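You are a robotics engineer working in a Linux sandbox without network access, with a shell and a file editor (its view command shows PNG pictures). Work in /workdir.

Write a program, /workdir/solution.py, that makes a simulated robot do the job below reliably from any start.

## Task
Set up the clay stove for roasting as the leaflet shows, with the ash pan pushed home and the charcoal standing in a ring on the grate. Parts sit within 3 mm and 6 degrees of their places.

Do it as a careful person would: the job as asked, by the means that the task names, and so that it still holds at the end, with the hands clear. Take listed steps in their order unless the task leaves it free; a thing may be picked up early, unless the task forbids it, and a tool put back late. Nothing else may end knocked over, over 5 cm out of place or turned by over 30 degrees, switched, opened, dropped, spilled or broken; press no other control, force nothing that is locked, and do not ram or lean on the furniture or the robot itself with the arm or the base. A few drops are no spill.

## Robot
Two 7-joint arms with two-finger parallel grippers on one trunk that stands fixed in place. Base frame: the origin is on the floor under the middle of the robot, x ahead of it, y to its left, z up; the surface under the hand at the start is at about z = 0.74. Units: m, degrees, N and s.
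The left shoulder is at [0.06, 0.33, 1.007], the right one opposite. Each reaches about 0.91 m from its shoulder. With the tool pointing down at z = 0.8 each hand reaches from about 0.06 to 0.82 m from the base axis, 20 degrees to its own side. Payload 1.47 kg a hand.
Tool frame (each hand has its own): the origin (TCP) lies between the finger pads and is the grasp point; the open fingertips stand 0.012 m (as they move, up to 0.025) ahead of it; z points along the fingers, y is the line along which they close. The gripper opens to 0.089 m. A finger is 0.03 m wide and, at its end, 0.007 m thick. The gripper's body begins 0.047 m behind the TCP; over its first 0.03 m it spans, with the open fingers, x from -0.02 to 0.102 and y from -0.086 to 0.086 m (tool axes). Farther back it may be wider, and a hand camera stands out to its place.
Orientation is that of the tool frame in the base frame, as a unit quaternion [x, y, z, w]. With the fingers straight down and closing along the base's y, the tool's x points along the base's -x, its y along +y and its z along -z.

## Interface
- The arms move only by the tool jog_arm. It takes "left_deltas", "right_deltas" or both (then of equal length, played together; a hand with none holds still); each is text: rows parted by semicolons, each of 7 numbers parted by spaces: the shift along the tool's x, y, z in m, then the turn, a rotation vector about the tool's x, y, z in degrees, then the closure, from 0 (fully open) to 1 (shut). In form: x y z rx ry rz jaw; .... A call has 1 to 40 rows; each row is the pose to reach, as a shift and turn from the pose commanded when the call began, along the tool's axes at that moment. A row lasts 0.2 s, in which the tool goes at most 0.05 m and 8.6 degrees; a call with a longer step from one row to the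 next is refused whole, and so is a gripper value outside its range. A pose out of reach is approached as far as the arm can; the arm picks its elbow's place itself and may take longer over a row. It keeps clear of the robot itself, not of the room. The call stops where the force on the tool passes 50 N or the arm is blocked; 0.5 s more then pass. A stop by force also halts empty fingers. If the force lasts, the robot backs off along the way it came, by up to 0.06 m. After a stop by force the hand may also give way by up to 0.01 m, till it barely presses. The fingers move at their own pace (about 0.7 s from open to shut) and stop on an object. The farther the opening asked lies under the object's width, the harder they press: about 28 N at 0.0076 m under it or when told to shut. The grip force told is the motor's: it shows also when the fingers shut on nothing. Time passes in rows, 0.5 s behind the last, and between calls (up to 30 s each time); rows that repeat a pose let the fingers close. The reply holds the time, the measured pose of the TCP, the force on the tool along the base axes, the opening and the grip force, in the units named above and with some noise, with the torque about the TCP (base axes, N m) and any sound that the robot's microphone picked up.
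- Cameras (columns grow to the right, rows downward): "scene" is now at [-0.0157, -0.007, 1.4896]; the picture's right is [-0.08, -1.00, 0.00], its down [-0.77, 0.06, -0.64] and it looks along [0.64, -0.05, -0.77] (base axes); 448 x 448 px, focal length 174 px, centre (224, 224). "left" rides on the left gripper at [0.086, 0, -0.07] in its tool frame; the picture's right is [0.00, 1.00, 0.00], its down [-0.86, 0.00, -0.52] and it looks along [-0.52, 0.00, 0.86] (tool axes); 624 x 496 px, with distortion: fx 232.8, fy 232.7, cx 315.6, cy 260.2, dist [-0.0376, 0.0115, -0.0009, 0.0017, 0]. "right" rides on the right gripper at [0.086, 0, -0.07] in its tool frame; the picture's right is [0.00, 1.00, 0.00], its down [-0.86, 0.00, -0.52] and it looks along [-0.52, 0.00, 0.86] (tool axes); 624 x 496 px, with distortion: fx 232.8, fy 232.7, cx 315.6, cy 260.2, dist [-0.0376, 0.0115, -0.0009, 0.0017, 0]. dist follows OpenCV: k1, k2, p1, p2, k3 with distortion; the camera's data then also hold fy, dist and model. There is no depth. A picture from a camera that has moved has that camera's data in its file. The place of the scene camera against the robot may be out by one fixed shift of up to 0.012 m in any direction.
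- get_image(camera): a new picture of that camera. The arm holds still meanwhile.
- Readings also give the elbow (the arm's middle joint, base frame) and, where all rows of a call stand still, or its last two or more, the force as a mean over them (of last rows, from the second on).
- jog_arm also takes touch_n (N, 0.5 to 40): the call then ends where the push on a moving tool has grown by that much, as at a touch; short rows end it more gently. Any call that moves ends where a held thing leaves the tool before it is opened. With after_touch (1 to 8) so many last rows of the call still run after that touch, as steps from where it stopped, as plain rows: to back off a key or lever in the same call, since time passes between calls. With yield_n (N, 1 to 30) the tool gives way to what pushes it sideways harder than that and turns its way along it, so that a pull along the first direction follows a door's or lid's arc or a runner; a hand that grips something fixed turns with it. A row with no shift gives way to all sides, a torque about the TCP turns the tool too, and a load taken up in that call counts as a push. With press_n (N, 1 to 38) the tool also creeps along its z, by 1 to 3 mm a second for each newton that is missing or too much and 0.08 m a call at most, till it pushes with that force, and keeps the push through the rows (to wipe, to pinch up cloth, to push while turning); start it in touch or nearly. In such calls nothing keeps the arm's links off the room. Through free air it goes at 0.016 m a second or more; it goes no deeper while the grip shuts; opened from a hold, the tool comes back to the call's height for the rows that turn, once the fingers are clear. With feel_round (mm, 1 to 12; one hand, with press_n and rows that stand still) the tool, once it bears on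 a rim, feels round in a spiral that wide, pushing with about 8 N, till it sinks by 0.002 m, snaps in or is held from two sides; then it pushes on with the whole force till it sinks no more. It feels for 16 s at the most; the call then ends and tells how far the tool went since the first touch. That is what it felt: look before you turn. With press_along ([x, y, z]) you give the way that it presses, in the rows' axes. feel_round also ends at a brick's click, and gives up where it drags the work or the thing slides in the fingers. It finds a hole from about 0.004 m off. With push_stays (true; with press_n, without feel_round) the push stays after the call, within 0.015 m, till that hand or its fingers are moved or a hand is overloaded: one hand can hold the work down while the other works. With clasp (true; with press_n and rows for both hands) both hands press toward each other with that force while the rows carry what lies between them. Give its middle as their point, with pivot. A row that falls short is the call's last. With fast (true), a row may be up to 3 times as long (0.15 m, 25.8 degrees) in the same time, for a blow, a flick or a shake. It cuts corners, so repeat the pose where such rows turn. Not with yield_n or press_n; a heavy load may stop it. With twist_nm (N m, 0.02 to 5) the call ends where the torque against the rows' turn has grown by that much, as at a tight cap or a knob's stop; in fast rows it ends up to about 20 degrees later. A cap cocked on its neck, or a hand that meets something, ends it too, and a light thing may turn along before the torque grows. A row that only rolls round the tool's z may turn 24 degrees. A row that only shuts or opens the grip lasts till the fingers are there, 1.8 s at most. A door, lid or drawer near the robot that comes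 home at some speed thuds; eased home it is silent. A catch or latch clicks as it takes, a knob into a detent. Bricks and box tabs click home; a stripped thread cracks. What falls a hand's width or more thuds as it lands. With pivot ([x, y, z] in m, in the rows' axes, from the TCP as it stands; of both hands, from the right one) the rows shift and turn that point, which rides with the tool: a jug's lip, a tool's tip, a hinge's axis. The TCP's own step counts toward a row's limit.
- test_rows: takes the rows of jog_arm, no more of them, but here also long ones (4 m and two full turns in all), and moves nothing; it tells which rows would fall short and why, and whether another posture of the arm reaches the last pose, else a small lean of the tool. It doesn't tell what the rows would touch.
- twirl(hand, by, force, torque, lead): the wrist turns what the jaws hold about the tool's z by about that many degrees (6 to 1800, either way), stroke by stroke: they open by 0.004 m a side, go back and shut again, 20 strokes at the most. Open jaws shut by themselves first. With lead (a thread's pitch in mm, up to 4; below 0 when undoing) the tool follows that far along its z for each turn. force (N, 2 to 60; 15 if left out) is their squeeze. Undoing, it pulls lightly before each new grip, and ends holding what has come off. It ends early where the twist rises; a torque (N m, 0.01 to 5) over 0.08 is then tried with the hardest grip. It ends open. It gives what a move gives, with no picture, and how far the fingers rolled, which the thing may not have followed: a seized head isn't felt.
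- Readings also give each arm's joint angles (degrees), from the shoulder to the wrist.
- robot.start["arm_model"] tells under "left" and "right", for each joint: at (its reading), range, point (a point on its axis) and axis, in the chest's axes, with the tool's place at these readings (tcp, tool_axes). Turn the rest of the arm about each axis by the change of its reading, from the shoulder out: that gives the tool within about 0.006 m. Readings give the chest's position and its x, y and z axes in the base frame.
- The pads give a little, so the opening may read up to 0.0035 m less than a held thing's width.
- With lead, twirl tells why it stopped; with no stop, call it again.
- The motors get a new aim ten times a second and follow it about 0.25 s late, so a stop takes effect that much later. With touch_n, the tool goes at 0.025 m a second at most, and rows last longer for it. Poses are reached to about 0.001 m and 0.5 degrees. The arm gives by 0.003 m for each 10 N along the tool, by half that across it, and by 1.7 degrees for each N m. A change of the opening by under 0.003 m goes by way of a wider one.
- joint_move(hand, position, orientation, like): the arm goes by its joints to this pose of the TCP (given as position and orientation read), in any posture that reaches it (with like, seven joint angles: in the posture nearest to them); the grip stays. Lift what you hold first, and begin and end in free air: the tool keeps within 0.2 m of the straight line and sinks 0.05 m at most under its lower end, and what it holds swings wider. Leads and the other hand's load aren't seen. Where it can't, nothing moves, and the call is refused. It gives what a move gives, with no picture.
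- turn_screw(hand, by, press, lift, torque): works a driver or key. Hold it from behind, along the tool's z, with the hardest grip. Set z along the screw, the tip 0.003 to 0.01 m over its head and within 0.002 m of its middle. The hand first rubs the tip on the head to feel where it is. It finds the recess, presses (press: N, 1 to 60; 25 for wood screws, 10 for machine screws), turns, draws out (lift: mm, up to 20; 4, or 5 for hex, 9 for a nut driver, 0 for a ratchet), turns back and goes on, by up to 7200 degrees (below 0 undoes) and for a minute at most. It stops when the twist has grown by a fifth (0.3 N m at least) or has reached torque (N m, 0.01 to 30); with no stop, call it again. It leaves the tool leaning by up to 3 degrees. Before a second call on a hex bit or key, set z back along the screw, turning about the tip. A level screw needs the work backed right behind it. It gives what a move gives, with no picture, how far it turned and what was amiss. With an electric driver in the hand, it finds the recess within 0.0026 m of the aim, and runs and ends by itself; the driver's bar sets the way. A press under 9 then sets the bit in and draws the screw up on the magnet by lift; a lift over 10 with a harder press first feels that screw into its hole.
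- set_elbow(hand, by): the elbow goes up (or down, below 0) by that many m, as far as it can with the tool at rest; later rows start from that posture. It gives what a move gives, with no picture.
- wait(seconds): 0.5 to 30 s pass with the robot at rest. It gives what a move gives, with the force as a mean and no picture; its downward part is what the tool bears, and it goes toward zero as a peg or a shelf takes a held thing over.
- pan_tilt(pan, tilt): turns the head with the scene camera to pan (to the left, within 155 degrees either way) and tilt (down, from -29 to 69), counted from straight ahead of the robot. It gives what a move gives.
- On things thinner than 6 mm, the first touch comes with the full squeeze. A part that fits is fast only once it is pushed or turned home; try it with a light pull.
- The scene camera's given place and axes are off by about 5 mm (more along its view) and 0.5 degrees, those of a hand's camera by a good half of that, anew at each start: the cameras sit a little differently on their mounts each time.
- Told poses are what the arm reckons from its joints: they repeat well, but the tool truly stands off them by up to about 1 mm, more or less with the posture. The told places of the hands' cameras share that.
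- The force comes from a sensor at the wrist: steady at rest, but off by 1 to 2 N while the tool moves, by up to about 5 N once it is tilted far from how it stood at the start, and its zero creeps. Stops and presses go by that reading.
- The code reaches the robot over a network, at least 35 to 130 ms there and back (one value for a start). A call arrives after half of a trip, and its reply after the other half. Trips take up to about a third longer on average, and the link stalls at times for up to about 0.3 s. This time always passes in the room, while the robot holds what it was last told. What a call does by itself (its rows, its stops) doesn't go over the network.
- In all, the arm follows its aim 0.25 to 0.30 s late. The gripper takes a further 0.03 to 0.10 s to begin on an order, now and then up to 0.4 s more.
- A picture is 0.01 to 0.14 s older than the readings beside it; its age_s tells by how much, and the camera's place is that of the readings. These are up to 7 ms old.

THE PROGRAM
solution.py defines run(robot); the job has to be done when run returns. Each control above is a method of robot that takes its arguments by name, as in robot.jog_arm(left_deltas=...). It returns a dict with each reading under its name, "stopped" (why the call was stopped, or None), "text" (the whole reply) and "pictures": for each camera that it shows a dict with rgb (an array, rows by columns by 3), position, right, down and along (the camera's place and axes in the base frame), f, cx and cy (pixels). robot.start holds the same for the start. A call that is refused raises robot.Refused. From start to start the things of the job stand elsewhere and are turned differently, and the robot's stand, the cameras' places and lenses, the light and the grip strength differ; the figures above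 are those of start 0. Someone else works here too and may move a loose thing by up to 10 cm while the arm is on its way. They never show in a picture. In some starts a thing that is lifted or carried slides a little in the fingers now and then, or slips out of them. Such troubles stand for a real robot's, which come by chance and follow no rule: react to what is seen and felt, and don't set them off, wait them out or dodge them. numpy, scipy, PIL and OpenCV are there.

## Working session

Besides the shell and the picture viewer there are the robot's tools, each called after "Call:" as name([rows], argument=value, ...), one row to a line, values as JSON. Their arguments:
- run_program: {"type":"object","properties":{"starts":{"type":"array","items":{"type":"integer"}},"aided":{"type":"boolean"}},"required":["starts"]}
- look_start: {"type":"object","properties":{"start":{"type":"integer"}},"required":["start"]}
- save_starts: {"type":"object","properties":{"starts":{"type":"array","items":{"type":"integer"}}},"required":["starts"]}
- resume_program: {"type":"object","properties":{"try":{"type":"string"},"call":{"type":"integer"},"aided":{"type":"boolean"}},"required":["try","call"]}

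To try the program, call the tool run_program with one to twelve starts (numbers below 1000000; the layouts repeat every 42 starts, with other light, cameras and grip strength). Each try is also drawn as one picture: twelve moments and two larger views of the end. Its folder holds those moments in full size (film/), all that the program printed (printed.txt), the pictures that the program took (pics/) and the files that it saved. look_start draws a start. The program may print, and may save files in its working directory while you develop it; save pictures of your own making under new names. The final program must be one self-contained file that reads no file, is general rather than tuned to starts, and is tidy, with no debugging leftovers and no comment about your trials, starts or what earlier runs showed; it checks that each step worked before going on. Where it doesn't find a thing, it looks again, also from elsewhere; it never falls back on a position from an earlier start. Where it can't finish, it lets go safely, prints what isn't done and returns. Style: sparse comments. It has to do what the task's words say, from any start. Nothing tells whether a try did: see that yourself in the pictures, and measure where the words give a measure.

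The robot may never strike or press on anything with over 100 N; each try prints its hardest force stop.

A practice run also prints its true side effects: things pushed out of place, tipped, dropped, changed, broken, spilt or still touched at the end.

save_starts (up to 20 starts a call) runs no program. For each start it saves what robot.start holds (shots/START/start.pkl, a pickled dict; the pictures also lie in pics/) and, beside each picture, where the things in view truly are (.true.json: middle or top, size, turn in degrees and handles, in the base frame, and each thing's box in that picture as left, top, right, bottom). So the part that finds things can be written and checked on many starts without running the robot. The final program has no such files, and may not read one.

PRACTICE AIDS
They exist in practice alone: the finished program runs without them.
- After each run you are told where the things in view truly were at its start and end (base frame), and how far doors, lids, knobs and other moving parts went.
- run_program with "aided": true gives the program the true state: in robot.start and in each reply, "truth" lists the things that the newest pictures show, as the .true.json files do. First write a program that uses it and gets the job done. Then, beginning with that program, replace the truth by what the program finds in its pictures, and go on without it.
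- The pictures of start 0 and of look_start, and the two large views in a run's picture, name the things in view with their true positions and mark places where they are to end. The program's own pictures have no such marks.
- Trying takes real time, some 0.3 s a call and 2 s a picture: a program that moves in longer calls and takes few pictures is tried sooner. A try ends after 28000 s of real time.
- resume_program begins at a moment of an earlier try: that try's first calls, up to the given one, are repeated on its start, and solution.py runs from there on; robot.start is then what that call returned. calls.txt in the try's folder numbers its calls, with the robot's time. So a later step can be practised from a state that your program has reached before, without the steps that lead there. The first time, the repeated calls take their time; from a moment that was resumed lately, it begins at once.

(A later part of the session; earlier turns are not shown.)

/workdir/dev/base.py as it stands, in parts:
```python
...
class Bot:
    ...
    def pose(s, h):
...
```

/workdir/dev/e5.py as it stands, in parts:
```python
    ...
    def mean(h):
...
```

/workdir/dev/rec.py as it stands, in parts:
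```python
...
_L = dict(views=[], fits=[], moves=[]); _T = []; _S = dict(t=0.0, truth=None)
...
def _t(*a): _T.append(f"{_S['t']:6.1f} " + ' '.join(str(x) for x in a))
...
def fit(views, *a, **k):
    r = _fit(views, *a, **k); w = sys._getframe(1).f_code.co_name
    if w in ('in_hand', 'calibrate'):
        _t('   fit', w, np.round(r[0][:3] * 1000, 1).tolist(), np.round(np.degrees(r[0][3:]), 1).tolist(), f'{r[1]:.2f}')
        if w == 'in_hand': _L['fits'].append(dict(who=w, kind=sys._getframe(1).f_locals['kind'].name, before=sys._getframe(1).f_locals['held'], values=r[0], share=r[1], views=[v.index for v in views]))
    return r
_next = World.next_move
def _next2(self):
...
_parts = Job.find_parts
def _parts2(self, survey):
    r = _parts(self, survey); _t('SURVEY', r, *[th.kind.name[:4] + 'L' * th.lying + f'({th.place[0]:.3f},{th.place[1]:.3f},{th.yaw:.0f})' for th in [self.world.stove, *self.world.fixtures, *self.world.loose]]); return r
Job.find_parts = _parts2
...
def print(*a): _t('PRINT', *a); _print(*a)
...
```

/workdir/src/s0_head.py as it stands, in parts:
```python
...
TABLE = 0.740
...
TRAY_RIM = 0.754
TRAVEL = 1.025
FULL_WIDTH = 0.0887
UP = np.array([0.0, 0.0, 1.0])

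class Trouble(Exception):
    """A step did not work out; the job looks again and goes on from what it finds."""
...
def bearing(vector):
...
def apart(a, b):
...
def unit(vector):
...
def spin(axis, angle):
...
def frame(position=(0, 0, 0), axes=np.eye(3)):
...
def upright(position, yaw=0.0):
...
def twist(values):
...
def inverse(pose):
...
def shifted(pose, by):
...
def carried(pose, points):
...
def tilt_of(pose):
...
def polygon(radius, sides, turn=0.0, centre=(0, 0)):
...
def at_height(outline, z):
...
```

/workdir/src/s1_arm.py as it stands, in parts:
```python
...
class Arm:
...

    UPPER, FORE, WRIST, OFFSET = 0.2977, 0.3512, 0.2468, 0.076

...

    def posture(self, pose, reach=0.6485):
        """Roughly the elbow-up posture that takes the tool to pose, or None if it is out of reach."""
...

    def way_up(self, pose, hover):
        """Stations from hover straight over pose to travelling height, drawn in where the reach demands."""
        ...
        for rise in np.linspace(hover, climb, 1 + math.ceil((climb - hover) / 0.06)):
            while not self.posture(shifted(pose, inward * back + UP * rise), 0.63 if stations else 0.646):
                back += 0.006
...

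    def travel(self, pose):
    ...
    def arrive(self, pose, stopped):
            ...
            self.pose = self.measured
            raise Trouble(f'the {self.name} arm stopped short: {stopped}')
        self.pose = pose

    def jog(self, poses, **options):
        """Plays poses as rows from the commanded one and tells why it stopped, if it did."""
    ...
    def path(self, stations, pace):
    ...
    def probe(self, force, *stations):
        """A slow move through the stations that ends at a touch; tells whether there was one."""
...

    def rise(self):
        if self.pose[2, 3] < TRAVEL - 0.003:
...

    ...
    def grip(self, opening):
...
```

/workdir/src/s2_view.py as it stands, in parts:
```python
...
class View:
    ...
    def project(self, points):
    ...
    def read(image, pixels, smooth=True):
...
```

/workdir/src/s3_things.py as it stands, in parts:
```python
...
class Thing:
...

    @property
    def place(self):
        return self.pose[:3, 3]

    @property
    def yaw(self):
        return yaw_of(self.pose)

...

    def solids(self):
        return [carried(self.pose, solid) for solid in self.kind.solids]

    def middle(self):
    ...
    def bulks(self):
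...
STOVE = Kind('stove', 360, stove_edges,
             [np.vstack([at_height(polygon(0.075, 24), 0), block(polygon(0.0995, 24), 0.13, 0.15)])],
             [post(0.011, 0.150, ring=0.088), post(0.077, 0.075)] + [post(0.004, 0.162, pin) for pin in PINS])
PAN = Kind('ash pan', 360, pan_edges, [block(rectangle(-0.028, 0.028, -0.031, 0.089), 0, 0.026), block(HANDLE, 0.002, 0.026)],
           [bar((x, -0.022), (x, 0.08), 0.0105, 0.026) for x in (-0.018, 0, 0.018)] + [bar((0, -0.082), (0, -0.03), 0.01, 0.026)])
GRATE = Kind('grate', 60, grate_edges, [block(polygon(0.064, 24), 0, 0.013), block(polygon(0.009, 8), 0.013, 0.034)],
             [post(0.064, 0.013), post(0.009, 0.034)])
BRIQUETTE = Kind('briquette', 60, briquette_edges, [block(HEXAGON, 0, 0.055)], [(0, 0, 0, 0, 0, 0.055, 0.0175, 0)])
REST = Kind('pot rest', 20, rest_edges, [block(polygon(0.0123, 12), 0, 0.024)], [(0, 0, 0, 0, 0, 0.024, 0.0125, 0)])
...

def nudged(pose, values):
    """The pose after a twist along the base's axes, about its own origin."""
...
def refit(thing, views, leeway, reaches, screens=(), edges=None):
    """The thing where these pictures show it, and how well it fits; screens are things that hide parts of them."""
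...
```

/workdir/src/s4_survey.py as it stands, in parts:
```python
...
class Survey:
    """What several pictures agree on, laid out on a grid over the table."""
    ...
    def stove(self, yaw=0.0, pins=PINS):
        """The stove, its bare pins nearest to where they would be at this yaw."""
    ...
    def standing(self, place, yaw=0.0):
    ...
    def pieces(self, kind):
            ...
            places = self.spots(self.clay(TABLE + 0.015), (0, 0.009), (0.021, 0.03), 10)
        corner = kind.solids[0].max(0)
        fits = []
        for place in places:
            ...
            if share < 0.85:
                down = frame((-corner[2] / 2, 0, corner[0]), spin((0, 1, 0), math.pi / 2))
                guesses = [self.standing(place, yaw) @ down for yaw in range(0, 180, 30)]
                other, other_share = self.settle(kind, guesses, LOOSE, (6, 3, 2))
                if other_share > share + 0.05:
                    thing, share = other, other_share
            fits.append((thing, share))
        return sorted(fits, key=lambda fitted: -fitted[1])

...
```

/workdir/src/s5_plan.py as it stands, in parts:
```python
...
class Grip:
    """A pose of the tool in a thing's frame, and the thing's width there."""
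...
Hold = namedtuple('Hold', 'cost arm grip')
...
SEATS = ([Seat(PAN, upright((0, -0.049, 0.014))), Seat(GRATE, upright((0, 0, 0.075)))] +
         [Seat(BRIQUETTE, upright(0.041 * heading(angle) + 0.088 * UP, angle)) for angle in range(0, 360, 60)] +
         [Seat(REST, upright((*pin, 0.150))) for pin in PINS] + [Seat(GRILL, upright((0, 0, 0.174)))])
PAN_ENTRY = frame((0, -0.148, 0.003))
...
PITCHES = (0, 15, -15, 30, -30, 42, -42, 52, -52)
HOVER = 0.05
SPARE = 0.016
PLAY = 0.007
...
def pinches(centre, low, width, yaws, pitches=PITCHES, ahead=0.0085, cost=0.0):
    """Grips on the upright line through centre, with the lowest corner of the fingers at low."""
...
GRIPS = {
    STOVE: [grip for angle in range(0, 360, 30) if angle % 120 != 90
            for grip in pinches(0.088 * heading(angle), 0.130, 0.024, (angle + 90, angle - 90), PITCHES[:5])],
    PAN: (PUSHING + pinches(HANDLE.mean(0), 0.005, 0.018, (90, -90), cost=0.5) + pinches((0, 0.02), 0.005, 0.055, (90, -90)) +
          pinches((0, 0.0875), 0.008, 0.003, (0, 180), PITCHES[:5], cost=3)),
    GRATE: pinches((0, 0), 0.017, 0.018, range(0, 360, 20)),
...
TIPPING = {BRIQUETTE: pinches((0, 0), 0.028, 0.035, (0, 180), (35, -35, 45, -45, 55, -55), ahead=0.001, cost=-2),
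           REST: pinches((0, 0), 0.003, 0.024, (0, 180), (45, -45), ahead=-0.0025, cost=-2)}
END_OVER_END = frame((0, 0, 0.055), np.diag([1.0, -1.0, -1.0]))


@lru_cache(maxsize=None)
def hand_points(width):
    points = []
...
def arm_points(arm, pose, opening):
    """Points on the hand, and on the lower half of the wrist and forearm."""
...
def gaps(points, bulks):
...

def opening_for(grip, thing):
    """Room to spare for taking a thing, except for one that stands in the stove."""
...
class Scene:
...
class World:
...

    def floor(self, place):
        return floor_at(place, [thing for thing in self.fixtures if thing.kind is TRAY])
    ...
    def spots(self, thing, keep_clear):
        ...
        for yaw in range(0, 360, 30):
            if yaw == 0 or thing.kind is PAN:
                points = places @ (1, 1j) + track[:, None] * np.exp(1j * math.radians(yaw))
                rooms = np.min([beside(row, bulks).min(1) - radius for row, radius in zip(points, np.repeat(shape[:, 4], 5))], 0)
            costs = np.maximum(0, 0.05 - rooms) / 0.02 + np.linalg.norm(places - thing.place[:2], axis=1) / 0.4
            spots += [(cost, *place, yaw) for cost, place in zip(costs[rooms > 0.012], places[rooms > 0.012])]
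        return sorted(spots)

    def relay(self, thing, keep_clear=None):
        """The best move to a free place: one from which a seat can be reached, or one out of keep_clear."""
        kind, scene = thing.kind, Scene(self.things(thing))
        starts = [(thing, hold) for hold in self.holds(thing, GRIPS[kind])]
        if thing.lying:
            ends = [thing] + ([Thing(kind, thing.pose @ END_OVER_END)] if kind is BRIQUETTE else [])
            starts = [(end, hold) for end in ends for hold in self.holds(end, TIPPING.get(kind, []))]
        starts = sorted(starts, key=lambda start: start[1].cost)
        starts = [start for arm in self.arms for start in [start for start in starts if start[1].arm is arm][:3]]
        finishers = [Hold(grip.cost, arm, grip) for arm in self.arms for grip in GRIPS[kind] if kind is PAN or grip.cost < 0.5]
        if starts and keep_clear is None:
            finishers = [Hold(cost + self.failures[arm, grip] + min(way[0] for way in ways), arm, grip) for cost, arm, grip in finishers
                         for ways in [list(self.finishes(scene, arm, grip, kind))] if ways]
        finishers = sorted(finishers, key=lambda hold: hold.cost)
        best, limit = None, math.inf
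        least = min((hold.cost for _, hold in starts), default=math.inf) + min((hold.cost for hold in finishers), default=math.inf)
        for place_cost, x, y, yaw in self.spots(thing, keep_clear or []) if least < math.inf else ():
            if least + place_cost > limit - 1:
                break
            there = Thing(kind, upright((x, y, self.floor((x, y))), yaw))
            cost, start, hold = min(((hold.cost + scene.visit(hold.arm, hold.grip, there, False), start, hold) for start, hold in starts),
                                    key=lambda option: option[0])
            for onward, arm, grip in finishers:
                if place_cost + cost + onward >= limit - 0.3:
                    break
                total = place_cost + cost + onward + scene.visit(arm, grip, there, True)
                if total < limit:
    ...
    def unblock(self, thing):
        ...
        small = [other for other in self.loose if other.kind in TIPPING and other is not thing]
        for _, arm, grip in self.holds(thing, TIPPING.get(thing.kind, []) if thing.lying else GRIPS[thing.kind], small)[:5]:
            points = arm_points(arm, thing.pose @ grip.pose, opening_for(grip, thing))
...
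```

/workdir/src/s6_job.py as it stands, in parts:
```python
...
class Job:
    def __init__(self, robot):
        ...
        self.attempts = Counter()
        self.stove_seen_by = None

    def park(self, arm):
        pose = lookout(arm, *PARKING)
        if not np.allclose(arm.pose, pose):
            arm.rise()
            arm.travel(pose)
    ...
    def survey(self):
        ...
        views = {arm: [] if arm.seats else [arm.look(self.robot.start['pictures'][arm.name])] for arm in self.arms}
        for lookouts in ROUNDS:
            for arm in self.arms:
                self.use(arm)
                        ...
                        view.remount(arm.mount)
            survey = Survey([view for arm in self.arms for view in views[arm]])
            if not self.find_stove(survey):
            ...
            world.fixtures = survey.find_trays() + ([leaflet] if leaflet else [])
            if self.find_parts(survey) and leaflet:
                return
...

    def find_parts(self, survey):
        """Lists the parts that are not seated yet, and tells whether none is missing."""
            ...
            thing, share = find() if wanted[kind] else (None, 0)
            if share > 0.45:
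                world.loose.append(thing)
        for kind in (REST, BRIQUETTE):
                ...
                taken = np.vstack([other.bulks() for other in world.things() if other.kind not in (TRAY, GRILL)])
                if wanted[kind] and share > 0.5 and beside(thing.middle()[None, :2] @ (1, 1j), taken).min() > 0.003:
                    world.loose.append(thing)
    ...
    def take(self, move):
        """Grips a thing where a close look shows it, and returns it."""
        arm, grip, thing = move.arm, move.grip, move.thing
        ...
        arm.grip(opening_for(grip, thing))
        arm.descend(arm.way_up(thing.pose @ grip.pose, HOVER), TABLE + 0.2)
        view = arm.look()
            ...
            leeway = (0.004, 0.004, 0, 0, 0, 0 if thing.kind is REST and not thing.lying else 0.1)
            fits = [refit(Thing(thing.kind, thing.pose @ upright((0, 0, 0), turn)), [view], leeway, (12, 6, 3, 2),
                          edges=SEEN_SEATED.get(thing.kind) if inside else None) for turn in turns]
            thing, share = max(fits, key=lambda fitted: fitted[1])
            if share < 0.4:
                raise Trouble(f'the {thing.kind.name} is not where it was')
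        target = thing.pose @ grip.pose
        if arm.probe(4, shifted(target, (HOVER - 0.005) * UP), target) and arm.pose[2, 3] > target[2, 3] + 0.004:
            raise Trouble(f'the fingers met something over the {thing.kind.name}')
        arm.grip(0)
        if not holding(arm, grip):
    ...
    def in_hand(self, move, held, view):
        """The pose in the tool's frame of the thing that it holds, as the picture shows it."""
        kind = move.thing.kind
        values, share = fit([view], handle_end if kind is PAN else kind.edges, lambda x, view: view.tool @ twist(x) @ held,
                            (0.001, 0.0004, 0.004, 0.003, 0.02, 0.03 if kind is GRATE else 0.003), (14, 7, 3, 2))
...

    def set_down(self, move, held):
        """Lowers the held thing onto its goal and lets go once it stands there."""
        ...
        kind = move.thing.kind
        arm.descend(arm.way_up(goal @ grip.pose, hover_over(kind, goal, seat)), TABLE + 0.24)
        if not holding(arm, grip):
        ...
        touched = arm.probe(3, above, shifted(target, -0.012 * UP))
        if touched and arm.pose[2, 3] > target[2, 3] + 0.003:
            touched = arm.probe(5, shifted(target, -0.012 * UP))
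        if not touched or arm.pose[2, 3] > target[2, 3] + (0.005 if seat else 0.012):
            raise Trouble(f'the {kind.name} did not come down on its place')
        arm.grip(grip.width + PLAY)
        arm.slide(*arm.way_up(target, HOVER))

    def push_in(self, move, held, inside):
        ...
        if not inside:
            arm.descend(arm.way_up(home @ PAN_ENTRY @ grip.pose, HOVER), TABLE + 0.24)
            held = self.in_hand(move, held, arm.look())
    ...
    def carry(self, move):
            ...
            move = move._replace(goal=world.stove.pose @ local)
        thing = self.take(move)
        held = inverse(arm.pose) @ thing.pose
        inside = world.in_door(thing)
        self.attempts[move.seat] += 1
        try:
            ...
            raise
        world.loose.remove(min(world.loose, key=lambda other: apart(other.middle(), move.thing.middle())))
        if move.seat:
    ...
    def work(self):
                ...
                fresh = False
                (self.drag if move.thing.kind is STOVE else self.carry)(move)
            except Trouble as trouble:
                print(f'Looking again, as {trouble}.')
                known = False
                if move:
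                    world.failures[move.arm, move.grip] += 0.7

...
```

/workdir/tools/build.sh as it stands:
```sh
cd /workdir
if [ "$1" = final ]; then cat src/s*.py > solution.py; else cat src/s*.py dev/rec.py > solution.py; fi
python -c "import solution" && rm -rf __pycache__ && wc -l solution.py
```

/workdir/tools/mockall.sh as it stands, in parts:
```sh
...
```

View /workdir/v/a.png

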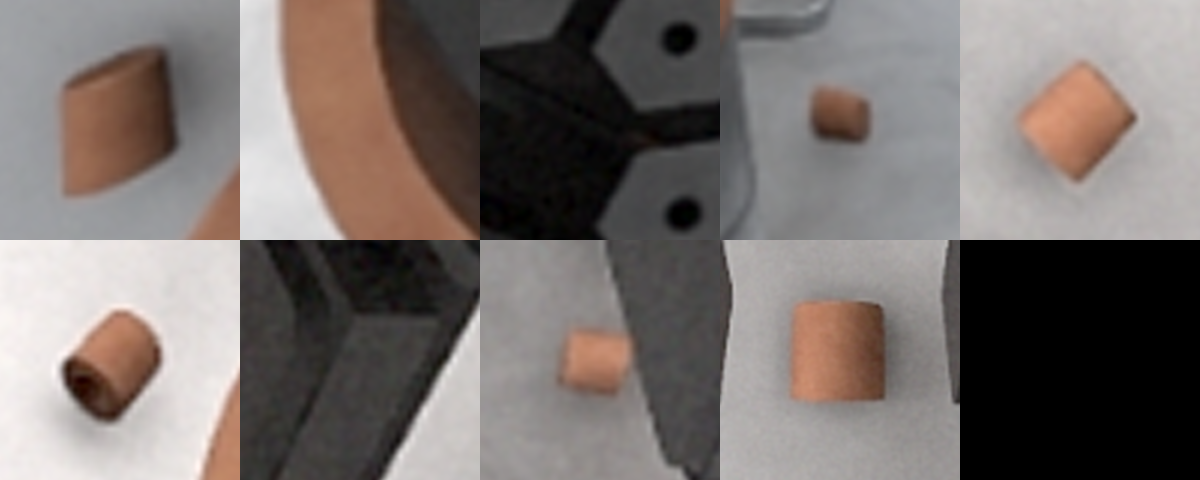

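```bash
cd /workdir && python - <<'E'
p='src/s3_things.py'; s=open(p).read()
s=s.replace("""    def solids(self):
""","""    @property
    def inverted(self):
        return tilt_of(self.pose) > 130

    def solids(self):
""")
s=s.replace("""def nudged(pose, values):""","""def end_over_end(kind):
    return frame((0, 0, kind.solids[0][:, 2].max()), np.diag([1.0, -1.0, -1.0]))


def on_its_side(kind):
    radius, _, height = kind.solids[0].max(0)
    return frame((-height / 2, 0, radius), spin((0, 1, 0), math.pi / 2))


def nudged(pose, values):""")
s+='''

def hole_down(rest, views, masks):
    """The pot rest, turned end over end if the pictures show its hole at the top or its foot without one."""
    other = Thing(REST, rest.pose @ end_over_end(REST))
    rings = at_height(np.vstack([polygon(0.002, 8), polygon(0.0085, 8)]), 0)
    evidence = 0.0
    for (view, mask), (end, sign) in itertools.product(zip(views, masks), ((rest, 1), (other, -1))):
        eye = carried(inverse(end.pose), view.eye)
        pixels = view.project(carried(end.pose, rings))[None]
        if unit(eye)[2] < -0.4 and view.read(mask, pixels, False).all():
            light = view.read(view.colours, pixels)[0, :, 0] + 5
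            evidence += sign * (0.82 - light[:8].mean() / np.median(light[8:])) * (unit(eye)[2] / np.linalg.norm(eye)) ** 2
    return other if evidence < 0 else rest
'''
open(p,'w').write(s)

p='src/s4_survey.py'; s=open(p).read()
s=s.replace("""        corner = kind.solids[0].max(0)
        fits = []""","""        fits = []""")
s=s.replace("""                down = frame((-corner[2] / 2, 0, corner[0]), spin((0, 1, 0), math.pi / 2))
                guesses = [self.standing(place, yaw) @ down for yaw in range(0, 180, 30)]
""","""                guesses = [self.standing(place, yaw) @ on_its_side(kind) for yaw in range(0, 360 if kind is REST else 180, 30)]
""")
s=s.replace("""            fits.append((thing, share))
""","""            fits.append((hole_down(thing, self.views, self.masks.values()) if kind is REST else thing, share))
""")
open(p,'w').write(s)

p='src/s5_plan.py'; s=open(p).read()
s=s.replace("""END_OVER_END = frame((0, 0, 0.055), np.diag([1.0, -1.0, -1.0]))
""","""TOPPLING = [Grip(end_over_end(REST) @ grip.pose, grip.width, grip.cost) for grip in TIPPING[REST]]
""")
s=s.replace("""            ends = [thing] + ([Thing(kind, thing.pose @ END_OVER_END)] if kind is BRIQUETTE else [])
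            starts = [(end, hold) for end in ends for hold in self.holds(end, TIPPING.get(kind, []))]
""","""            ends = [thing] + ([Thing(kind, thing.pose @ end_over_end(kind))] if kind is BRIQUETTE else [])
            starts = [(end, hold) for end in ends for hold in self.holds(end, grips_for(end))]
""")
s=s.replace("""        starts = [(thing, hold) for hold in self.holds(thing, GRIPS[kind])]
        if thing.lying:
            ends = [thing] + ([Thing(kind, thing.pose @ end_over_end(kind))] if kind is BRIQUETTE else [])
            starts = [(end, hold) for end in ends for hold in self.holds(end, grips_for(end))]
        starts = sorted(starts, key=lambda start: start[1].cost)
""","""        ends = [thing] + ([Thing(kind, thing.pose @ end_over_end(kind))] if kind is BRIQUETTE and thing.lying else [])
        starts = sorted(((end, hold) for end in ends for hold in self.holds(end, grips_for(end))), key=lambda start: start[1].cost)
""")
s=s.replace("""        if starts and keep_clear is None:
""","""        if thing.inverted:
            finishers = [Hold(grip.cost, arm, grip) for arm in self.arms for grip in TIPPING[kind]]
        elif starts and keep_clear is None:
""")
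s=s.replace("""            there = Thing(kind, upright((x, y, self.floor((x, y))), yaw))
""","""            there = Thing(kind, upright((x, y, self.floor((x, y))), yaw) @ (on_its_side(kind) if thing.inverted else np.eye(4)))
""")
s=s.replace("self.holds(thing, TIPPING.get(thing.kind, []) if thing.lying else GRIPS[thing.kind], small)","self.holds(thing, grips_for(thing), small)")
s=s.replace("""def opening_for(grip, thing):""","""def grips_for(thing):
    return TOPPLING if thing.inverted else TIPPING[thing.kind] if thing.lying else GRIPS[thing.kind]


def opening_for(grip, thing):""")
s=s.replace("""            costs = np.maximum(0, 0.05 - rooms) / 0.02 + np.linalg.norm(places - thing.place[:2], axis=1) / 0.4
""","""            costs = (np.maximum(0, 0.05 - rooms) / 0.02 + np.maximum(0, 0.37 - places[:, 0]) / 0.06 +
                     np.linalg.norm(places - thing.place[:2], axis=1) / 0.4)
""")
open(p,'w').write(s)

p='src/s1_arm.py'; s=open(p).read()
s=s.replace("""            raise Trouble(f'the {self.name} arm stopped short: {stopped}')""","""            raise Trouble(f'a thing slipped out of the {self.name} hand' if stopped and 'left the tool' in stopped else
                          f'the {self.name} arm stopped short')""")
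s=s.replace("""    def rise(self):""","""    def feel_home(self):
        \"\"\"Presses down and feels round until what the hand holds sinks into place.\"\"\"
        self.jog([self.pose] * 3, press_n=8, feel_round=3, press_along=(-self.pose[2, :3]).tolist())
        self.pose = self.measured

    def rise(self):""")
open(p,'w').write(s)

p='src/s6_job.py'; s=open(p).read()
s=s.replace("""        self.stove_seen_by = None
""","""        self.stove_seen_by = None
        self.setbacks = 0
""")
s=s.replace("""        for lookouts in ROUNDS:
""","""        for count, lookouts in enumerate(ROUNDS):
""")
s=s.replace("""            survey = Survey([view for arm""","""            if count < min(self.setbacks // 2, len(ROUNDS) - 1):
                continue
            survey = Survey([view for arm""")
s=s.replace("if self.find_parts(survey) and leaflet:","if self.find_parts(survey, 0.6 - 0.06 * count) and leaflet:")
s=s.replace("def find_parts(self, survey):","def find_parts(self, survey, least):")
s=s.replace("""            if share > 0.45:
                world.loose""","""            if share > least - 0.12:
                world.loose""")
s=s.replace("share > 0.5 and beside","share > least and beside")
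a=s.index("            fits = [refit(Thing(thing.kind, thing.pose @ upright"); b=s.index("        target = thing.pose @ grip.pose")
s=s[:a]+'''            fits = [refit(Thing(thing.kind, thing.pose @ upright((0, 0, 0), turn)), [view], leeway, (12, 6, 3, 2),
                          edges=SEEN_SEATED.get(thing.kind) if inside else None) for turn in turns]
            thing, share = max(fits, key=lambda fitted: fitted[1])
            if share < 0.45:
                raise Trouble(f'the {thing.kind.name} is not where it was')
            if thing.kind is REST and hole_down(thing, [view], [view.free]) is not thing:
                move.thing.pose = thing.pose @ end_over_end(REST)
                return None
'''+s[b:]
s=s.replace('''"""Grips a thing where a close look shows it, and returns it."""''','''"""Grips a thing where a close look shows it and returns it, or None if it turns out to be the other way up."""''')
a=s.index("        kind = move.thing.kind\n        values, share = fit([view], handle_end"); b=s.index("    def set_down(")
s=s[:a]+'''        kind, best, most = move.thing.kind, held, 0.35
        slides = [way * length for length in (0.005, 0.01, 0.015) for way in (UP, -view.tool[2, :3])]
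        for slide in [np.zeros(3), *slides]:
            guess = shifted(held, slide)
            values, share = fit([view], handle_end if kind is PAN else kind.edges, lambda x, view: view.tool @ twist(x) @ guess,
                                (0.001, 0.0004, 0.003, 0.003, 0.006, 0.03 if kind is GRATE else 0.003), (8, 4, 2))
            if share > most:
                best, most = twist(values) @ guess, share + 0.05
        return best

'''+s[b:]
s=s.replace("""        if touched and arm.pose[2, 3] > target[2, 3] + 0.003:
            touched = arm.probe(5, shifted(target, -0.012 * UP))
        if not touched or arm.pose[2, 3] > target[2, 3] + (0.005 if seat else 0.012):
""","""        if touched and arm.pose[2, 3] > target[2, 3] + 0.0025:
            touched = arm.probe(5, shifted(target, -0.012 * UP))
        on_pin = seat and kind is REST
        if on_pin and touched and arm.pose[2, 3] > target[2, 3] + 0.0025:
            arm.feel_home()
        if not touched or arm.pose[2, 3] > target[2, 3] + (0.0035 if on_pin else 0.012):
""")
s=s.replace("""        arm.grip(grip.width + PLAY)
        arm.slide(*arm.way_up(target, HOVER))""","""        arm.grip(grip.width + PLAY)
        arm.slide(*arm.way_up(arm.pose, HOVER))""")
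s=s.replace("""        thing = self.take(move)
        held = inverse""","""        thing = self.take(move)
        if thing is None:
            return
        held = inverse""")
s=s.replace("""                (self.drag if move.thing.kind is STOVE else self.carry)(move)
""","""                (self.drag if move.thing.kind is STOVE else self.carry)(move)
                self.setbacks = 0
""")
s=s.replace("""                known = False
                if move:""","""                known = False
                self.setbacks += 1
                if move:""")
open(p,'w').write(s)

p='dev/rec.py'; s=open(p).read()
s=s.replace("def _parts2(self, survey):\n    r = _parts(self, survey);","def _parts2(self, survey, least):\n    r = _parts(self, survey, least);")
s=s.replace("if w in ('in_hand', 'calibrate'):","if w in ('calibrate',):")
s=s.replace("""        if w == 'in_hand': _L['fits'].append(dict(who=w, kind=sys._getframe(1).f_locals['kind'].name, before=sys._getframe(1).f_locals['held'], values=r[0], share=r[1], views=[v.index for v in views]))
    return r
""","""    if w == 'in_hand': _S.setdefault('shares', []).append(round(r[1], 2))
    return r
_in_hand = Job.in_hand
def _in_hand2(self, move, held, view):
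    _S['shares'] = []; r = _in_hand(self, move, held, view); d = r @ inverse(held); x = np.r_[d[:3, 3], Rotation.from_matrix(d[:3, :3]).as_rotvec()]
    _t('   fit in_hand', np.round(x[:3] * 1000, 1).tolist(), np.round(np.degrees(x[3:]), 1).tolist(), _S['shares'])
    _L['fits'].append(dict(who='in_hand', kind=move.thing.kind.name, before=held, values=x, share=max(_S['shares']), views=[view.index])); return r
Job.in_hand = _in_hand2
""")
s=s.replace("th.kind.name[:4] + 'L' * th.lying","th.kind.name[:4] + 'L' * th.lying + 'I' * th.inverted")
open(p,'w').write(s)
E
grep -n "way_up(arm.pose, HOVER)" src/s6_job.py
python - <<'E'
import sys,types; sys.path.insert(0,'/workdir/tools')
from mock import *
# in-hand fits against the truth on all recorded runs
for run in ('012_start0','013_start1','013_start2','013_start3','013_start9'):
    L,V=logged(m,run); out=[]
    for f in L['fits']:
        if f['who']!='in_hand': continue
        v=V[f['views'][0]]; k=kindof(m,f['kind'])
        h=m.Job.in_hand(None,types.SimpleNamespace(thing=types.SimpleNamespace(kind=k)),f['before'],v)
        P=v.tool@h; P0=v.tool@f['before']
        T=[t for t in v.truth if k.name.split()[-1] in t['name'] and 'tray' not in t['name']]
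        t=min(T,key=lambda t:np.linalg.norm(np.array(t['centre'])-P[:3,3]))
        d=(P[:3,3]-tpose(m,t)[:3,3])*1e3; out.append(f"{k.name[:4]}({d[0]:.1f},{d[1]:.1f},{d[2]:.1f}|{(P0[2,3]-t['foot_top_z'][0])*1e3:.0f})")
    print(run,*out)
L,V=logged(m,'013_start2')
f=[f for f in L['fits'] if f['views']==[77]][0]
for P in (f['after'],f['after']@m.end_over_end(m.REST)): print(m.refit(m.Thing(m.REST,P),[V[77]],(0.004,0.004,0,0,0,.1),(6,3,2))[1])
# inverted rest in the planner
W=build(0); W.seated=m.SEATS[:8]; W.loose=[t for t in W.loose if t.kind in(m.REST,m.GRILL)]
for t in W.loose:
    if t.kind is m.REST: t.pose=t.pose@m.end_over_end(m.REST)
print(play(W))
W=build(0); W.seated=m.SEATS[:2]; W.loose=[t for t in W.loose if t.kind in(m.REST,m.GRILL,m.BRIQUETTE)]
for i,t in enumerate(W.loose):
    if t.kind in(m.REST,m.BRIQUETTE): t.pose=t.pose@m.on_its_side(t.kind)
print(play(W))
E
```

```text
232:        arm.slide(*arm.way_up(arm.pose, HOVER))
275:                arm.slide(*arm.way_up(arm.pose, HOVER))
012_start0 ash (-0.3,-1.2,-0.9|0) grat(1.2,0.4,-0.6|0) grat(-0.1,-0.8,-0.6|1) grat(-0.4,-1.1,-1.1|-0) briq(-0.1,1.2,1.1|1) briq(-0.2,-0.7,-0.1|1) briq(0.5,-0.1,0.2|0) briq(1.1,0.9,0.9|0) briq(-0.4,-0.1,-0.0|0) briq(-0.2,-0.7,0.1|0) pot (-0.3,-1.3,-0.1|0) pot (0.6,-0.4,2.5|0) pot (-0.2,-0.7,1.2|-0) gril(0.1,-0.9,0.5|1)
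013_start1 ash (-0.3,-1.2,-1.3|0) grat(0.4,-0.1,-0.5|0) briq(0.8,0.3,1.6|1) briq(0.2,-0.6,-0.1|-0) briq(0.5,-1.7,0.7|-0) briq(0.3,-1.1,0.7|0) briq(1.2,-0.0,1.0|3) briq(0.8,-0.4,0.4|3) pot (0.1,-0.4,-0.0|0) pot (0.5,1.1,0.3|-0) pot (0.6,1.2,0.8|-0) gril(-0.3,-0.2,-0.6|9) gril(-0.4,0.3,-0.7|-0)
013_start2 ash (0.1,-3.0,0.9|0) grat(1.2,1.0,-0.6|4) briq(1.0,0.8,1.1|1) briq(0.5,1.2,0.7|0) briq(0.6,1.0,0.9|3) briq(0.5,0.8,-0.0|-0) briq(0.3,0.4,-0.4|-0) briq(1.0,1.5,0.3|4) pot (-0.5,0.2,0.7|0) pot (1.0,1.6,0.6|-0) pot (0.2,-1.0,1.1|0) pot (-0.8,0.3,0.2|0) gril(0.4,-0.0,-0.1|3)
013_start3 ash (1.3,-1.9,0.9|1) grat(-0.2,-0.5,-0.1|5) briq(0.3,-0.3,0.3|-0) briq(0.4,0.4,0.9|-0) briq(-0.3,0.3,0.0|-0) briq(-0.3,0.4,0.2|-0) briq(0.4,-0.1,0.8|4) briq(0.8,0.1,0.5|0) pot (0.4,0.5,-0.7|-1) pot (0.7,0.3,0.4|1) pot (1.6,-0.2,1.0|-0) gril(0.6,0.4,0.8|0)
013_start9 ash (0.3,1.3,-1.1|0) grat(1.1,0.5,-1.0|4) briq(0.9,-0.8,0.6|0) briq(0.9,0.1,0.6|0) briq(-0.6,-0.4,0.7|0) briq(0.6,0.6,0.1|0) briq(0.6,0.1,0.8|0) briq(0.5,-0.2,-0.2|-0) pot (0.9,-0.1,0.2|2) pot (1.2,0.5,0.4|-0) pot (1.2,0.2,2.6|5) gril(-0.1,0.7,-0.5|-0)
1.0
0.8163265306122449
0cm 0d 11s ~rr45 ~rr45 Rr STUCK-pot rest
0cm 0d 0s ~br55 Br ~bl45 Br15 ~bl55 Bl ~bl55 Bl STUCK-briquette
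```

```bash
cd /workdir && python - <<'E'
p='src/s5_plan.py'; s=open(p).read()
s=s.replace("""TOPPLING = [Grip(end_over_end(REST) @ grip.pose, grip.width, grip.cost) for grip in TIPPING[REST]]
""","""TOPPLING = [Grip(end_over_end(REST) @ grip.pose, grip.width, grip.cost) for grip in TIPPING[REST]]
SHIFTING = {kind: [Grip(inverse(on_its_side(kind)) @ grip.pose, grip.width, grip.cost)
                   for grip in pinches((0, 0), 0.005, grips[0].width, (0, 180), PITCHES[:7])] for kind, grips in TIPPING.items()}
""")
a=s.index("    def relay(self"); b=s.index("        finishers = sorted(finishers")
s=s[:a]+'''    def relay(self, thing, keep_clear=None):
        """The best move to a free place: one from which a seat can be reached, or one out of keep_clear."""
        kind = thing.kind
        if thing.inverted:
            turned = [Thing(kind, thing.pose @ upright((0, 0, 0), turn)) for turn in range(0, 360, 30)]
            return self.transfer(thing, turned, TOPPLING, True, keep_clear)
        if thing.lying:
            ends = [thing] + ([Thing(kind, thing.pose @ end_over_end(kind))] if kind is BRIQUETTE else [])
            return (self.transfer(thing, ends, TIPPING[kind], False, keep_clear) or
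                    self.transfer(thing, [thing], SHIFTING[kind], True, keep_clear))
        return self.transfer(thing, [thing], GRIPS[kind], False, keep_clear)

    def transfer(self, thing, aspects, grips, lying, keep_clear):
        """The best of these grips on any aspect of a thing, and the best place to stand or lay it."""
        kind, scene = thing.kind, Scene(self.things(thing))
        starts = [(aspect, hold) for aspect in aspects for hold in self.holds(aspect, grips, [thing])]
        starts = sorted(starts, key=lambda start: start[1].cost)
        starts = [start for arm in self.arms for start in [start for start in starts if start[1].arm is arm][:3]]
        onward = TIPPING[kind] if lying else [grip for grip in GRIPS[kind] if kind is PAN or grip.cost < 0.5]
        finishers = [Hold(grip.cost, arm, grip) for arm in self.arms for grip in onward]
        if starts and keep_clear is None and not lying:
            finishers = [Hold(cost + self.failures[arm, grip] + min(way[0] for way in ways), arm, grip) for cost, arm, grip in finishers
                         for ways in [list(self.finishes(scene, arm, grip, kind))] if ways]
'''+s[b:]
s=s.replace("(on_its_side(kind) if thing.inverted else np.eye(4))","(on_its_side(kind) if lying else np.eye(4))")
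s=s.replace("""            for onward, arm, grip in finishers:
                if place_cost + cost + onward >= limit - 0.3:
                    break
                total = place_cost + cost + onward + scene""","""            for finish, arm, grip in finishers:
                if place_cost + cost + finish >= limit - 0.3:
                    break
                total = place_cost + cost + finish + scene""")
s=s.replace("if yaw == 0 or thing.kind is PAN:","if yaw == 0 or thing.kind is PAN:")
s=s.replace("""def grips_for(thing):
    return TOPPLING if thing.inverted else TIPPING[thing.kind] if thing.lying else GRIPS[thing.kind]


""","")
s=s.replace("""        for _, arm, grip in self.holds(thing, grips_for(thing), small)[:5]:""","""        grips = TOPPLING if thing.inverted else SHIFTING[thing.kind] if thing.lying else GRIPS[thing.kind]
        for _, arm, grip in self.holds(thing, grips, small)[:5]:""")
open(p,'w').write(s)

p='src/s1_arm.py'; s=open(p).read()
s=s.replace("def way_up(self, pose, hover):","def way_up(self, pose, hover, reach=0.644):")
s=s.replace("0.63 if stations else 0.646)","0.63 if stations else reach)")
s=s.replace('''    def rise(self):
        if self.pose[2, 3] < TRAVEL - 0.003:
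            self.slide(*(self.way_up(self.pose, 0.002) or [shifted(self.pose, 0.1 * UP)]))

    def descend(self, stations, free):
        """Down the stations: briskly while the tool is above the height free, then feeling its way."""
        self.travel(stations[-1])
''','''    def rise(self):
        if self.pose[2, 3] < TRAVEL - 0.003:
            ways = (self.way_up(self.pose, hover, self.REACH) for hover in (HOVER, 0.002))
            self.slide(*next(filter(None, ways), [shifted(self.pose, 0.1 * UP)]))

    def descend(self, pose, hover, free):
        """Down to hover over pose: briskly while the tool is above the height free, then feeling its way."""
        stations = self.way_up(pose, hover, self.REACH)
        if not stations:
            raise Trouble(f'the {self.name} hand cannot reach there')
        self.travel(stations[-1])
''')
s=s.replace("UPPER, FORE, WRIST, OFFSET = 0.2977, 0.3512, 0.2468, 0.076","UPPER, FORE, REACH, WRIST, OFFSET = 0.2977, 0.3512, 0.6485, 0.2468, 0.076")
s=s.replace("def posture(self, pose, reach=0.6485):","def posture(self, pose, reach=REACH):")
open(p,'w').write(s)
p='src/s0_head.py'; s=open(p).read()
s=s.replace("TRAVEL = 1.025\n","TRAVEL = 1.025\nHOVER = 0.05\n"); open(p,'w').write(s)
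p='src/s5_plan.py'; s=open(p).read()
s=s.replace("HOVER = 0.05\n",""); open(p,'w').write(s)
p='src/s6_job.py'; s=open(p).read()
s=s.replace("arm.descend(arm.way_up(thing.pose @ grip.pose, HOVER), TABLE + 0.2)","arm.descend(thing.pose @ grip.pose, HOVER, TABLE + 0.2)")
s=s.replace("arm.descend(arm.way_up(goal @ grip.pose, hover_over(kind, goal, seat)), TABLE + 0.24)","arm.descend(goal @ grip.pose, hover_over(kind, goal, seat), TABLE + 0.24)")
s=s.replace("arm.descend(arm.way_up(home @ PAN_ENTRY @ grip.pose, HOVER), TABLE + 0.24)","arm.descend(home @ PAN_ENTRY @ grip.pose, HOVER, TABLE + 0.24)")
s=s.replace("arm.slide(*arm.way_up(arm.pose, HOVER))","arm.rise()")
s=s.replace("""            if thing.kind is REST and hole_down(thing, [view], [view.free]) is not thing:
""","""            if thing.kind is REST and not inside and hole_down(thing, [view], [view.free]) is not thing:
""")
s=s.replace("""                move.thing.pose = thing.pose @ end_over_end(REST)
""","""                self.world.listed(move.thing).pose = thing.pose @ end_over_end(REST)
""")
s=s.replace("world.loose.remove(min(world.loose, key=lambda other: apart(other.middle(), move.thing.middle())))","world.loose.remove(world.listed(move.thing))")
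open(p,'w').write(s)
p='src/s5_plan.py'; s=open(p).read()
s=s.replace("""    def floor(self, place):""","""    def listed(self, thing):
        return min(self.loose, key=lambda other: apart(other.middle(), thing.middle()))

    def floor(self, place):""")
open(p,'w').write(s)
E
python - <<'E'
import sys,types; sys.path.insert(0,'/workdir/tools')
from mock import *
for k in (0,3):
    W=build(k); W.stove.pose=m.upright((.58,-.04,.74),-90); W.seated=m.SEATS[:8]; W.loose=[t for t in W.loose if t.kind in(m.REST,m.GRILL)]
    for t in W.loose:
        if t.kind is m.REST: t.pose=t.pose@m.end_over_end(m.REST)
    print(play(W))
    W=build(k); W.stove.pose=m.upright((.6,-.06,.74),-90); W.seated=m.SEATS[:2]; W.loose=[t for t in W.loose if t.kind in(m.REST,m.GRILL,m.BRIQUETTE)]
    for i,t in enumerate(W.loose):
        if t.kind in(m.REST,m.BRIQUETTE): t.pose=t.pose@m.on_its_side(t.kind)
    print(play(W)); print([(t.kind.name,t.middle().round(3),round(m.bearing(t.pose[:3,2]))) for t in W.loose if t.kind is m.BRIQUETTE])
E
```

```text
0cm 0d 7s ~rl45 ~rr45 Rr ~rr45 ~rr45 Rr ~rl45 ~rr45 Rr15 Lr
0cm 0d 0s ~bl45 Bl ~bl55 Bl15 ~bl55 Bl15 STUCK-briquette
[('briquette', array([0.778, 0.013, 0.755]), -94), ('briquette', array([0.446, 0.376, 0.755]), -178), ('briquette', array([ 0.489, -0.078,  0.755]), -168)]
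0cm 0d 2s ~rr45 ~rr45 Rr ~rr45 ~rr45 Rr ~rr45 ~rr45 Rr15 Lr
0cm 0d 3s ~br15 ~br55 Br ~br55 Bl ~bl35 Bl ~bl55 Bl ~bl55 Br ~bl55 Br ~rr45 Rr ~rr45 Rr ~rr ~rr45 Rr15 Lr
[]
```

```bash
cd /workdir && python - <<'E'
import sys,types; sys.path.insert(0,'/workdir/tools')
from mock import *
W=build(0); W.stove.pose=m.upright((.6,-.06,.74),-90); W.seated=m.SEATS[:2]; W.loose=[t for t in W.loose if t.kind in(m.REST,m.GRILL,m.BRIQUETTE)]
for i,t in enumerate(W.loose):
    if t.kind in(m.REST,m.BRIQUETTE): t.pose=t.pose@m.on_its_side(t.kind)
print(play(W))
for t in W.loose:
    if t.kind is m.BRIQUETTE:
        sc=m.Scene(W.things(t)); print(t.middle().round(3))
        for a in W.arms:
            out=[]
            for g in m.SHIFTING[m.BRIQUETTE]:
                P=t.pose@g.pose; c=m.strain(a,P)
                if c<1e9:
                    G=m.gaps(m.arm_points(a,P,g.width+m.SPARE),sc.bulks); out.append(f'{pitch(P)}:{c:.1f},{G.min()*1e3:.0f}@{G.argmin()},{a.way_up(P,.05) is not None}')
            print('  ',a.name,*out)
print([(th.kind.name,len(th.bulks())) for th in W.things()])
E
```

```text
0cm 0d 0s ~bl45 Bl ~bl55 Bl15 ~bl55 Bl15 STUCK-briquette
[0.778 0.013 0.755]
   left
   right
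[0.446 0.376 0.755]
   left 0:0.0,-5@10,True 15:0.0,-5@9,True 15:0.3,-3@9,True 30:0.0,-4@9,True 30:1.5,-2@10,True 42:0.0,-4@9,True
   right
[ 0.489 -0.078  0.755]
   left 0:0.2,-10@30,True 15:0.0,-38@28,True 15:0.5,-11@4,True 30:0.5,-66@5,True 30:0.7,-10@4,True 42:2.0,-70@5,True 42:0.9,-6@27,True 0:0.3,-10@4,True 15:0.5,-10@4,True 15:0.3,-13@30,True 30:0.7,-6@27,True 30:0.8,-28@28,True 42:0.9,-6@27,True 42:2.3,-57@28,True
   right 0:0.0,-10@30,True 15:0.0,-38@28,True 15:0.0,-11@4,True 30:0.0,-66@5,True 30:0.0,-10@4,True 42:0.6,-70@5,True 42:0.0,-6@27,True 0:1.4,-10@4,True 15:1.3,-10@4,True 15:1.4,-13@30,True 30:1.0,-6@27,True 30:1.5,-28@28,True 42:0.7,-6@27,True 42:2.0,-57@28,True
[('stove', 5), ('tray', 8), ('briquette', 1), ('briquette', 1), ('briquette', 1), ('pot rest', 1), ('pot rest', 1), ('pot rest', 1), ('grill', 2), ('ash pan', 4), ('grate', 2), ('briquette', 1), ('briquette', 1), ('briquette', 1)]
```

```bash
cd /workdir && python - <<'E'
p='src/s5_plan.py'; s=open(p).read()
a=s.index("SHIFTING = {"); b=s.index("@lru_cache(maxsize=None)\ndef hand_points")
s=s[:a]+'''SHIFTING = {kind: [Grip(inverse(on_its_side(kind)) @ grip.pose, grip.width, grip.cost)
                   for grip in pinches((0, 0), 0.005, width, (0, 180)) + pinches((0, 0), 0.005, length, (90, -90), cost=0.5)]
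            for kind, width, length in ((BRIQUETTE, 0.035, 0.055), (REST, 0.024, 0.024))}


'''+s[b:]
open(p,'w').write(s)
E
python - <<'E'
import sys,types; sys.path.insert(0,'/workdir/tools')
from mock import *
W=build(0); W.stove.pose=m.upright((.62,-.08,.74),-90); W.seated=m.SEATS[:2]; W.loose=[t for t in W.loose if t.kind in(m.REST,m.GRILL,m.BRIQUETTE)]
for i,t in enumerate(W.loose):
    if t.kind in(m.REST,m.BRIQUETTE): t.pose=t.pose@m.on_its_side(t.kind)
print(play(W)); print([(t.kind.name,t.middle().round(3),round(m.bearing(t.pose[:3,2]))) for t in W.loose if t.kind is m.BRIQUETTE])
E
bash tools/mockall.sh | cut -c1-150; bash tools/build.sh
```

```text
0cm 0d 0s ~bl45 Bl ~bl55 Bl15 ~bl ~bl55 Bl15 ~bl55 Bl STUCK-briquette
[('briquette', array([0.778, 0.013, 0.755]), -94), ('briquette', array([ 0.489, -0.078,  0.755]), -168)]
0 0cm 0d 2s ~br15 Pr28 Gl15 Bl30 Br Br15 Bl ~bl Br ~bl Br Rr Rr Rr15 Lr
1 19cm -10d 3s ~br ~bl Sr Pl28 Gl Bl Br Bl Bl Bl Bl Rr Rr Rr15 Lr
2 9cm 19d 2s Sl ~pl30 Pr28 Gl Bl Bl Bl Bl Bl Bl Rr15 Rr15 Rr15 Lr
3 12cm -67d 4s ~br ~bl15 Sl ~pl15 Pr28 Gl Bl Bl Br Bl Bl Bl Rr Rr Rr Lr
4 0cm 0d 2s ~rr Pl28 Gl15 Br Br Br ~bl42 Br ~bl Br ~bl Br Rr Rr15 ~rr Rr15 Lr
5 0cm 0d 2s ~bl15 ~pl Pl28 Gl15 Bl15 Bl Bl Bl Bl Bl Rl Rl15 Rl15 Ll
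6 11cm 0d 2s ~rr15 Sl ~pl30 Pr28 Gl Bl15 Bl Bl Bl Bl ~bl15 Bl Rr Rr Rr Lr
7 7cm 10d 3s ~br Sl Pr38 Gl Bl15 Br Bl Br Bl Bl Rr15 Rr Rr15 Lr
8 0cm 0d 1s Pl28 Gl15 Bl Bl15 Bl Bl Bl Bl Rr15 Rr Rr15 Lr
9 16cm 58d 3s ~bl Sl Sl ~pl Pl28 Gl Bl15 Bl Bl Bl Bl Bl Rr15 Rr15 Rr Lr
10 0cm 0d 2s ~rr30 ~pl Pr28 Gl Bl Bl15 Bl Bl Bl Bl Rl Rr Rr15 Lr
11 5cm -10d 3s Sl ~pl Pr28 Gl15 Bl15 Bl Bl Bl Bl Bl Rr Rr30 Rr30 Lr15
12 0cm 0d 3s ~br ~pl Pl28 Gl15 Br Br Br Br ~bl Br ~bl Br Rr Rr Rr15 Lr
13 4cm 10d 2s ~bl Sl ~pl30 Pl28 Gl Bl15 Bl Bl Bl ~bl30 Bl ~bl30 Br Rr Rr Rr Lr
14 0cm 0d 2s ~pl Pl28 Gl Bl Bl Bl15 Bl Bl ~br30 Br Rr15 Rr Rr15 Lr
15 10cm -77d 4s ~bl ~bl Sl Pr28 Gl Bl15 Bl Bl Bl Bl Bl Rl Rl Rl15 Ll30
16 7cm 10d 2s ~rl ~bl Sl ~pl Pl28 Gl Bl Bl Bl Bl Bl ~bl15 Bl Rl Rl Rl15 Lr15
17 0cm -48d 2s Sl Pr28 Gl Bl Bl Bl Bl Bl ~bl30 Br Rr Rr Rr Lr
18 5cm 67d 7s ~rr Sr ~pl Pl28 Gl Bl Br Bl Bl ~br15 Bl ~br30 Br Rr Rr Rr15 Lr
19 12cm 0d 2s ~rr ~bl15 Sr ~pl Pr28 Gl15 Bl15 Bl Bl Bl Bl Bl Rr Rr Rr Lr
20 9cm -67d 2s Sl ~pl Pr28 Gl Bl15 Bl Bl Bl Bl ~bl15 Bl Rr15 Rr15 Rr15 Lr15
21 5cm 10d 4s ~bl Sl ~pl Pl28 Gl Bl30 Bl Bl Bl Bl Bl Rr Rr15 Rr15 Lr15
22 7cm 10d 2s ~bl15 Sl ~pl15 Pl28 Gl Bl15 Bl Bl Bl Bl Bl Rl Rr15 Rl15 Lr15
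23 0cm 0d 2s ~pl Pl28 Gl Bl15 Bl Bl Bl Bl Bl Rr Rl Rl15 Lr15
24 0cm 19d 2s Sl ~pl42 Pr28 Gl15 Bl Br15 Bl Bl Bl Bl Rr Rr Rr15 Lr
25 2cm -77d 3s Sl Pl28 Gl Bl15 Bl Bl Bl Bl Bl Rr15 Rr15 Rr15 Lr
26 0cm 77d 4s Sr ~pl42 Pr28 Gl Br Bl Bl Bl Bl ~br30 Br Rr Rr Rr Lr
27 6cm 67d 3s ~rl Sl ~pl Pr28 Gl Br30 Bl Bl Bl Bl Bl Rr Rr Rr15 Lr
28 4cm 10d 2s Sl ~pl15 Pl28 Gl15 Bl15 Bl Bl Bl Bl Bl Rr Rr15 Rl15 Lr15
29 4cm 0d 2s Sl ~pl Pl28 Gl Bl15 Br Bl30 Bl Bl Bl Rr15 Rr15 Rr30 Lr15
30 6cm 67d 2s ~rr Sl ~pl Pr28 Gl Bl15 Bl Bl30 Bl Bl Bl Rr Rr Rr15 Lr
31 12cm 10d 1s ~br Sr Pr28 Gl Br Bl Bl Br Bl ~bl Bl Rr Rr Rr Lr
32 9cm 96d 2s Sr ~pl Pr28 Gl Br15 Bl15 Bl Bl Bl ~bl42 Br Rl Rr Rr Lr
33 0cm 0d 2s ~pl15 Pr28 Gl Bl15 Bl Bl Bl ~bl15 Bl ~bl15 Bl Rl Rr15 Rr15 Lr15
34 20cm 10d 1s ~br Sr ~pl15 Pl28 Gl Bl Bl Br Br Br Bl Rr15 Rr Rr30 Lr
35 0cm 0d 1s ~rr15 ~pl15 Pr28 Gl Bl Bl Bl Bl Bl ~bl15 Bl Rr Rr Rr15 Lr
36 0cm 0d 1s Pr28 Gl15 Br Br Br30 Br Br ~bl Br Rr Rr15 Rr15 Lr
37 14cm 77d 2s ~br ~bl Sr Pr38 Gl15 Bl Br Bl Bl Bl Bl Rr Rr Rr15 Lr
38 14cm -67d 2s ~br Sr15 Pr28 Gl15 Br Br Br Bl Br ~bl Br Rr Rr Rr15 Lr
39 9cm 29d 2s ~pl Sl Pl28 Gl Bl15 Bl Bl Bl Bl Bl Rl Rl Rr30 Lr30
40 9cm -77d 2s ~bl15 Sl Pl38 Gl Bl Br Bl Bl Bl ~br30 Br Rr15 Rr Rr15 Lr
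41 14cm -96d 5s ~br30 ~br Sl ~pl30 Pl28 Gl Bl Br Bl Br Bl Bl Rr Rr Rr15 Lr
1701 solution.py
```

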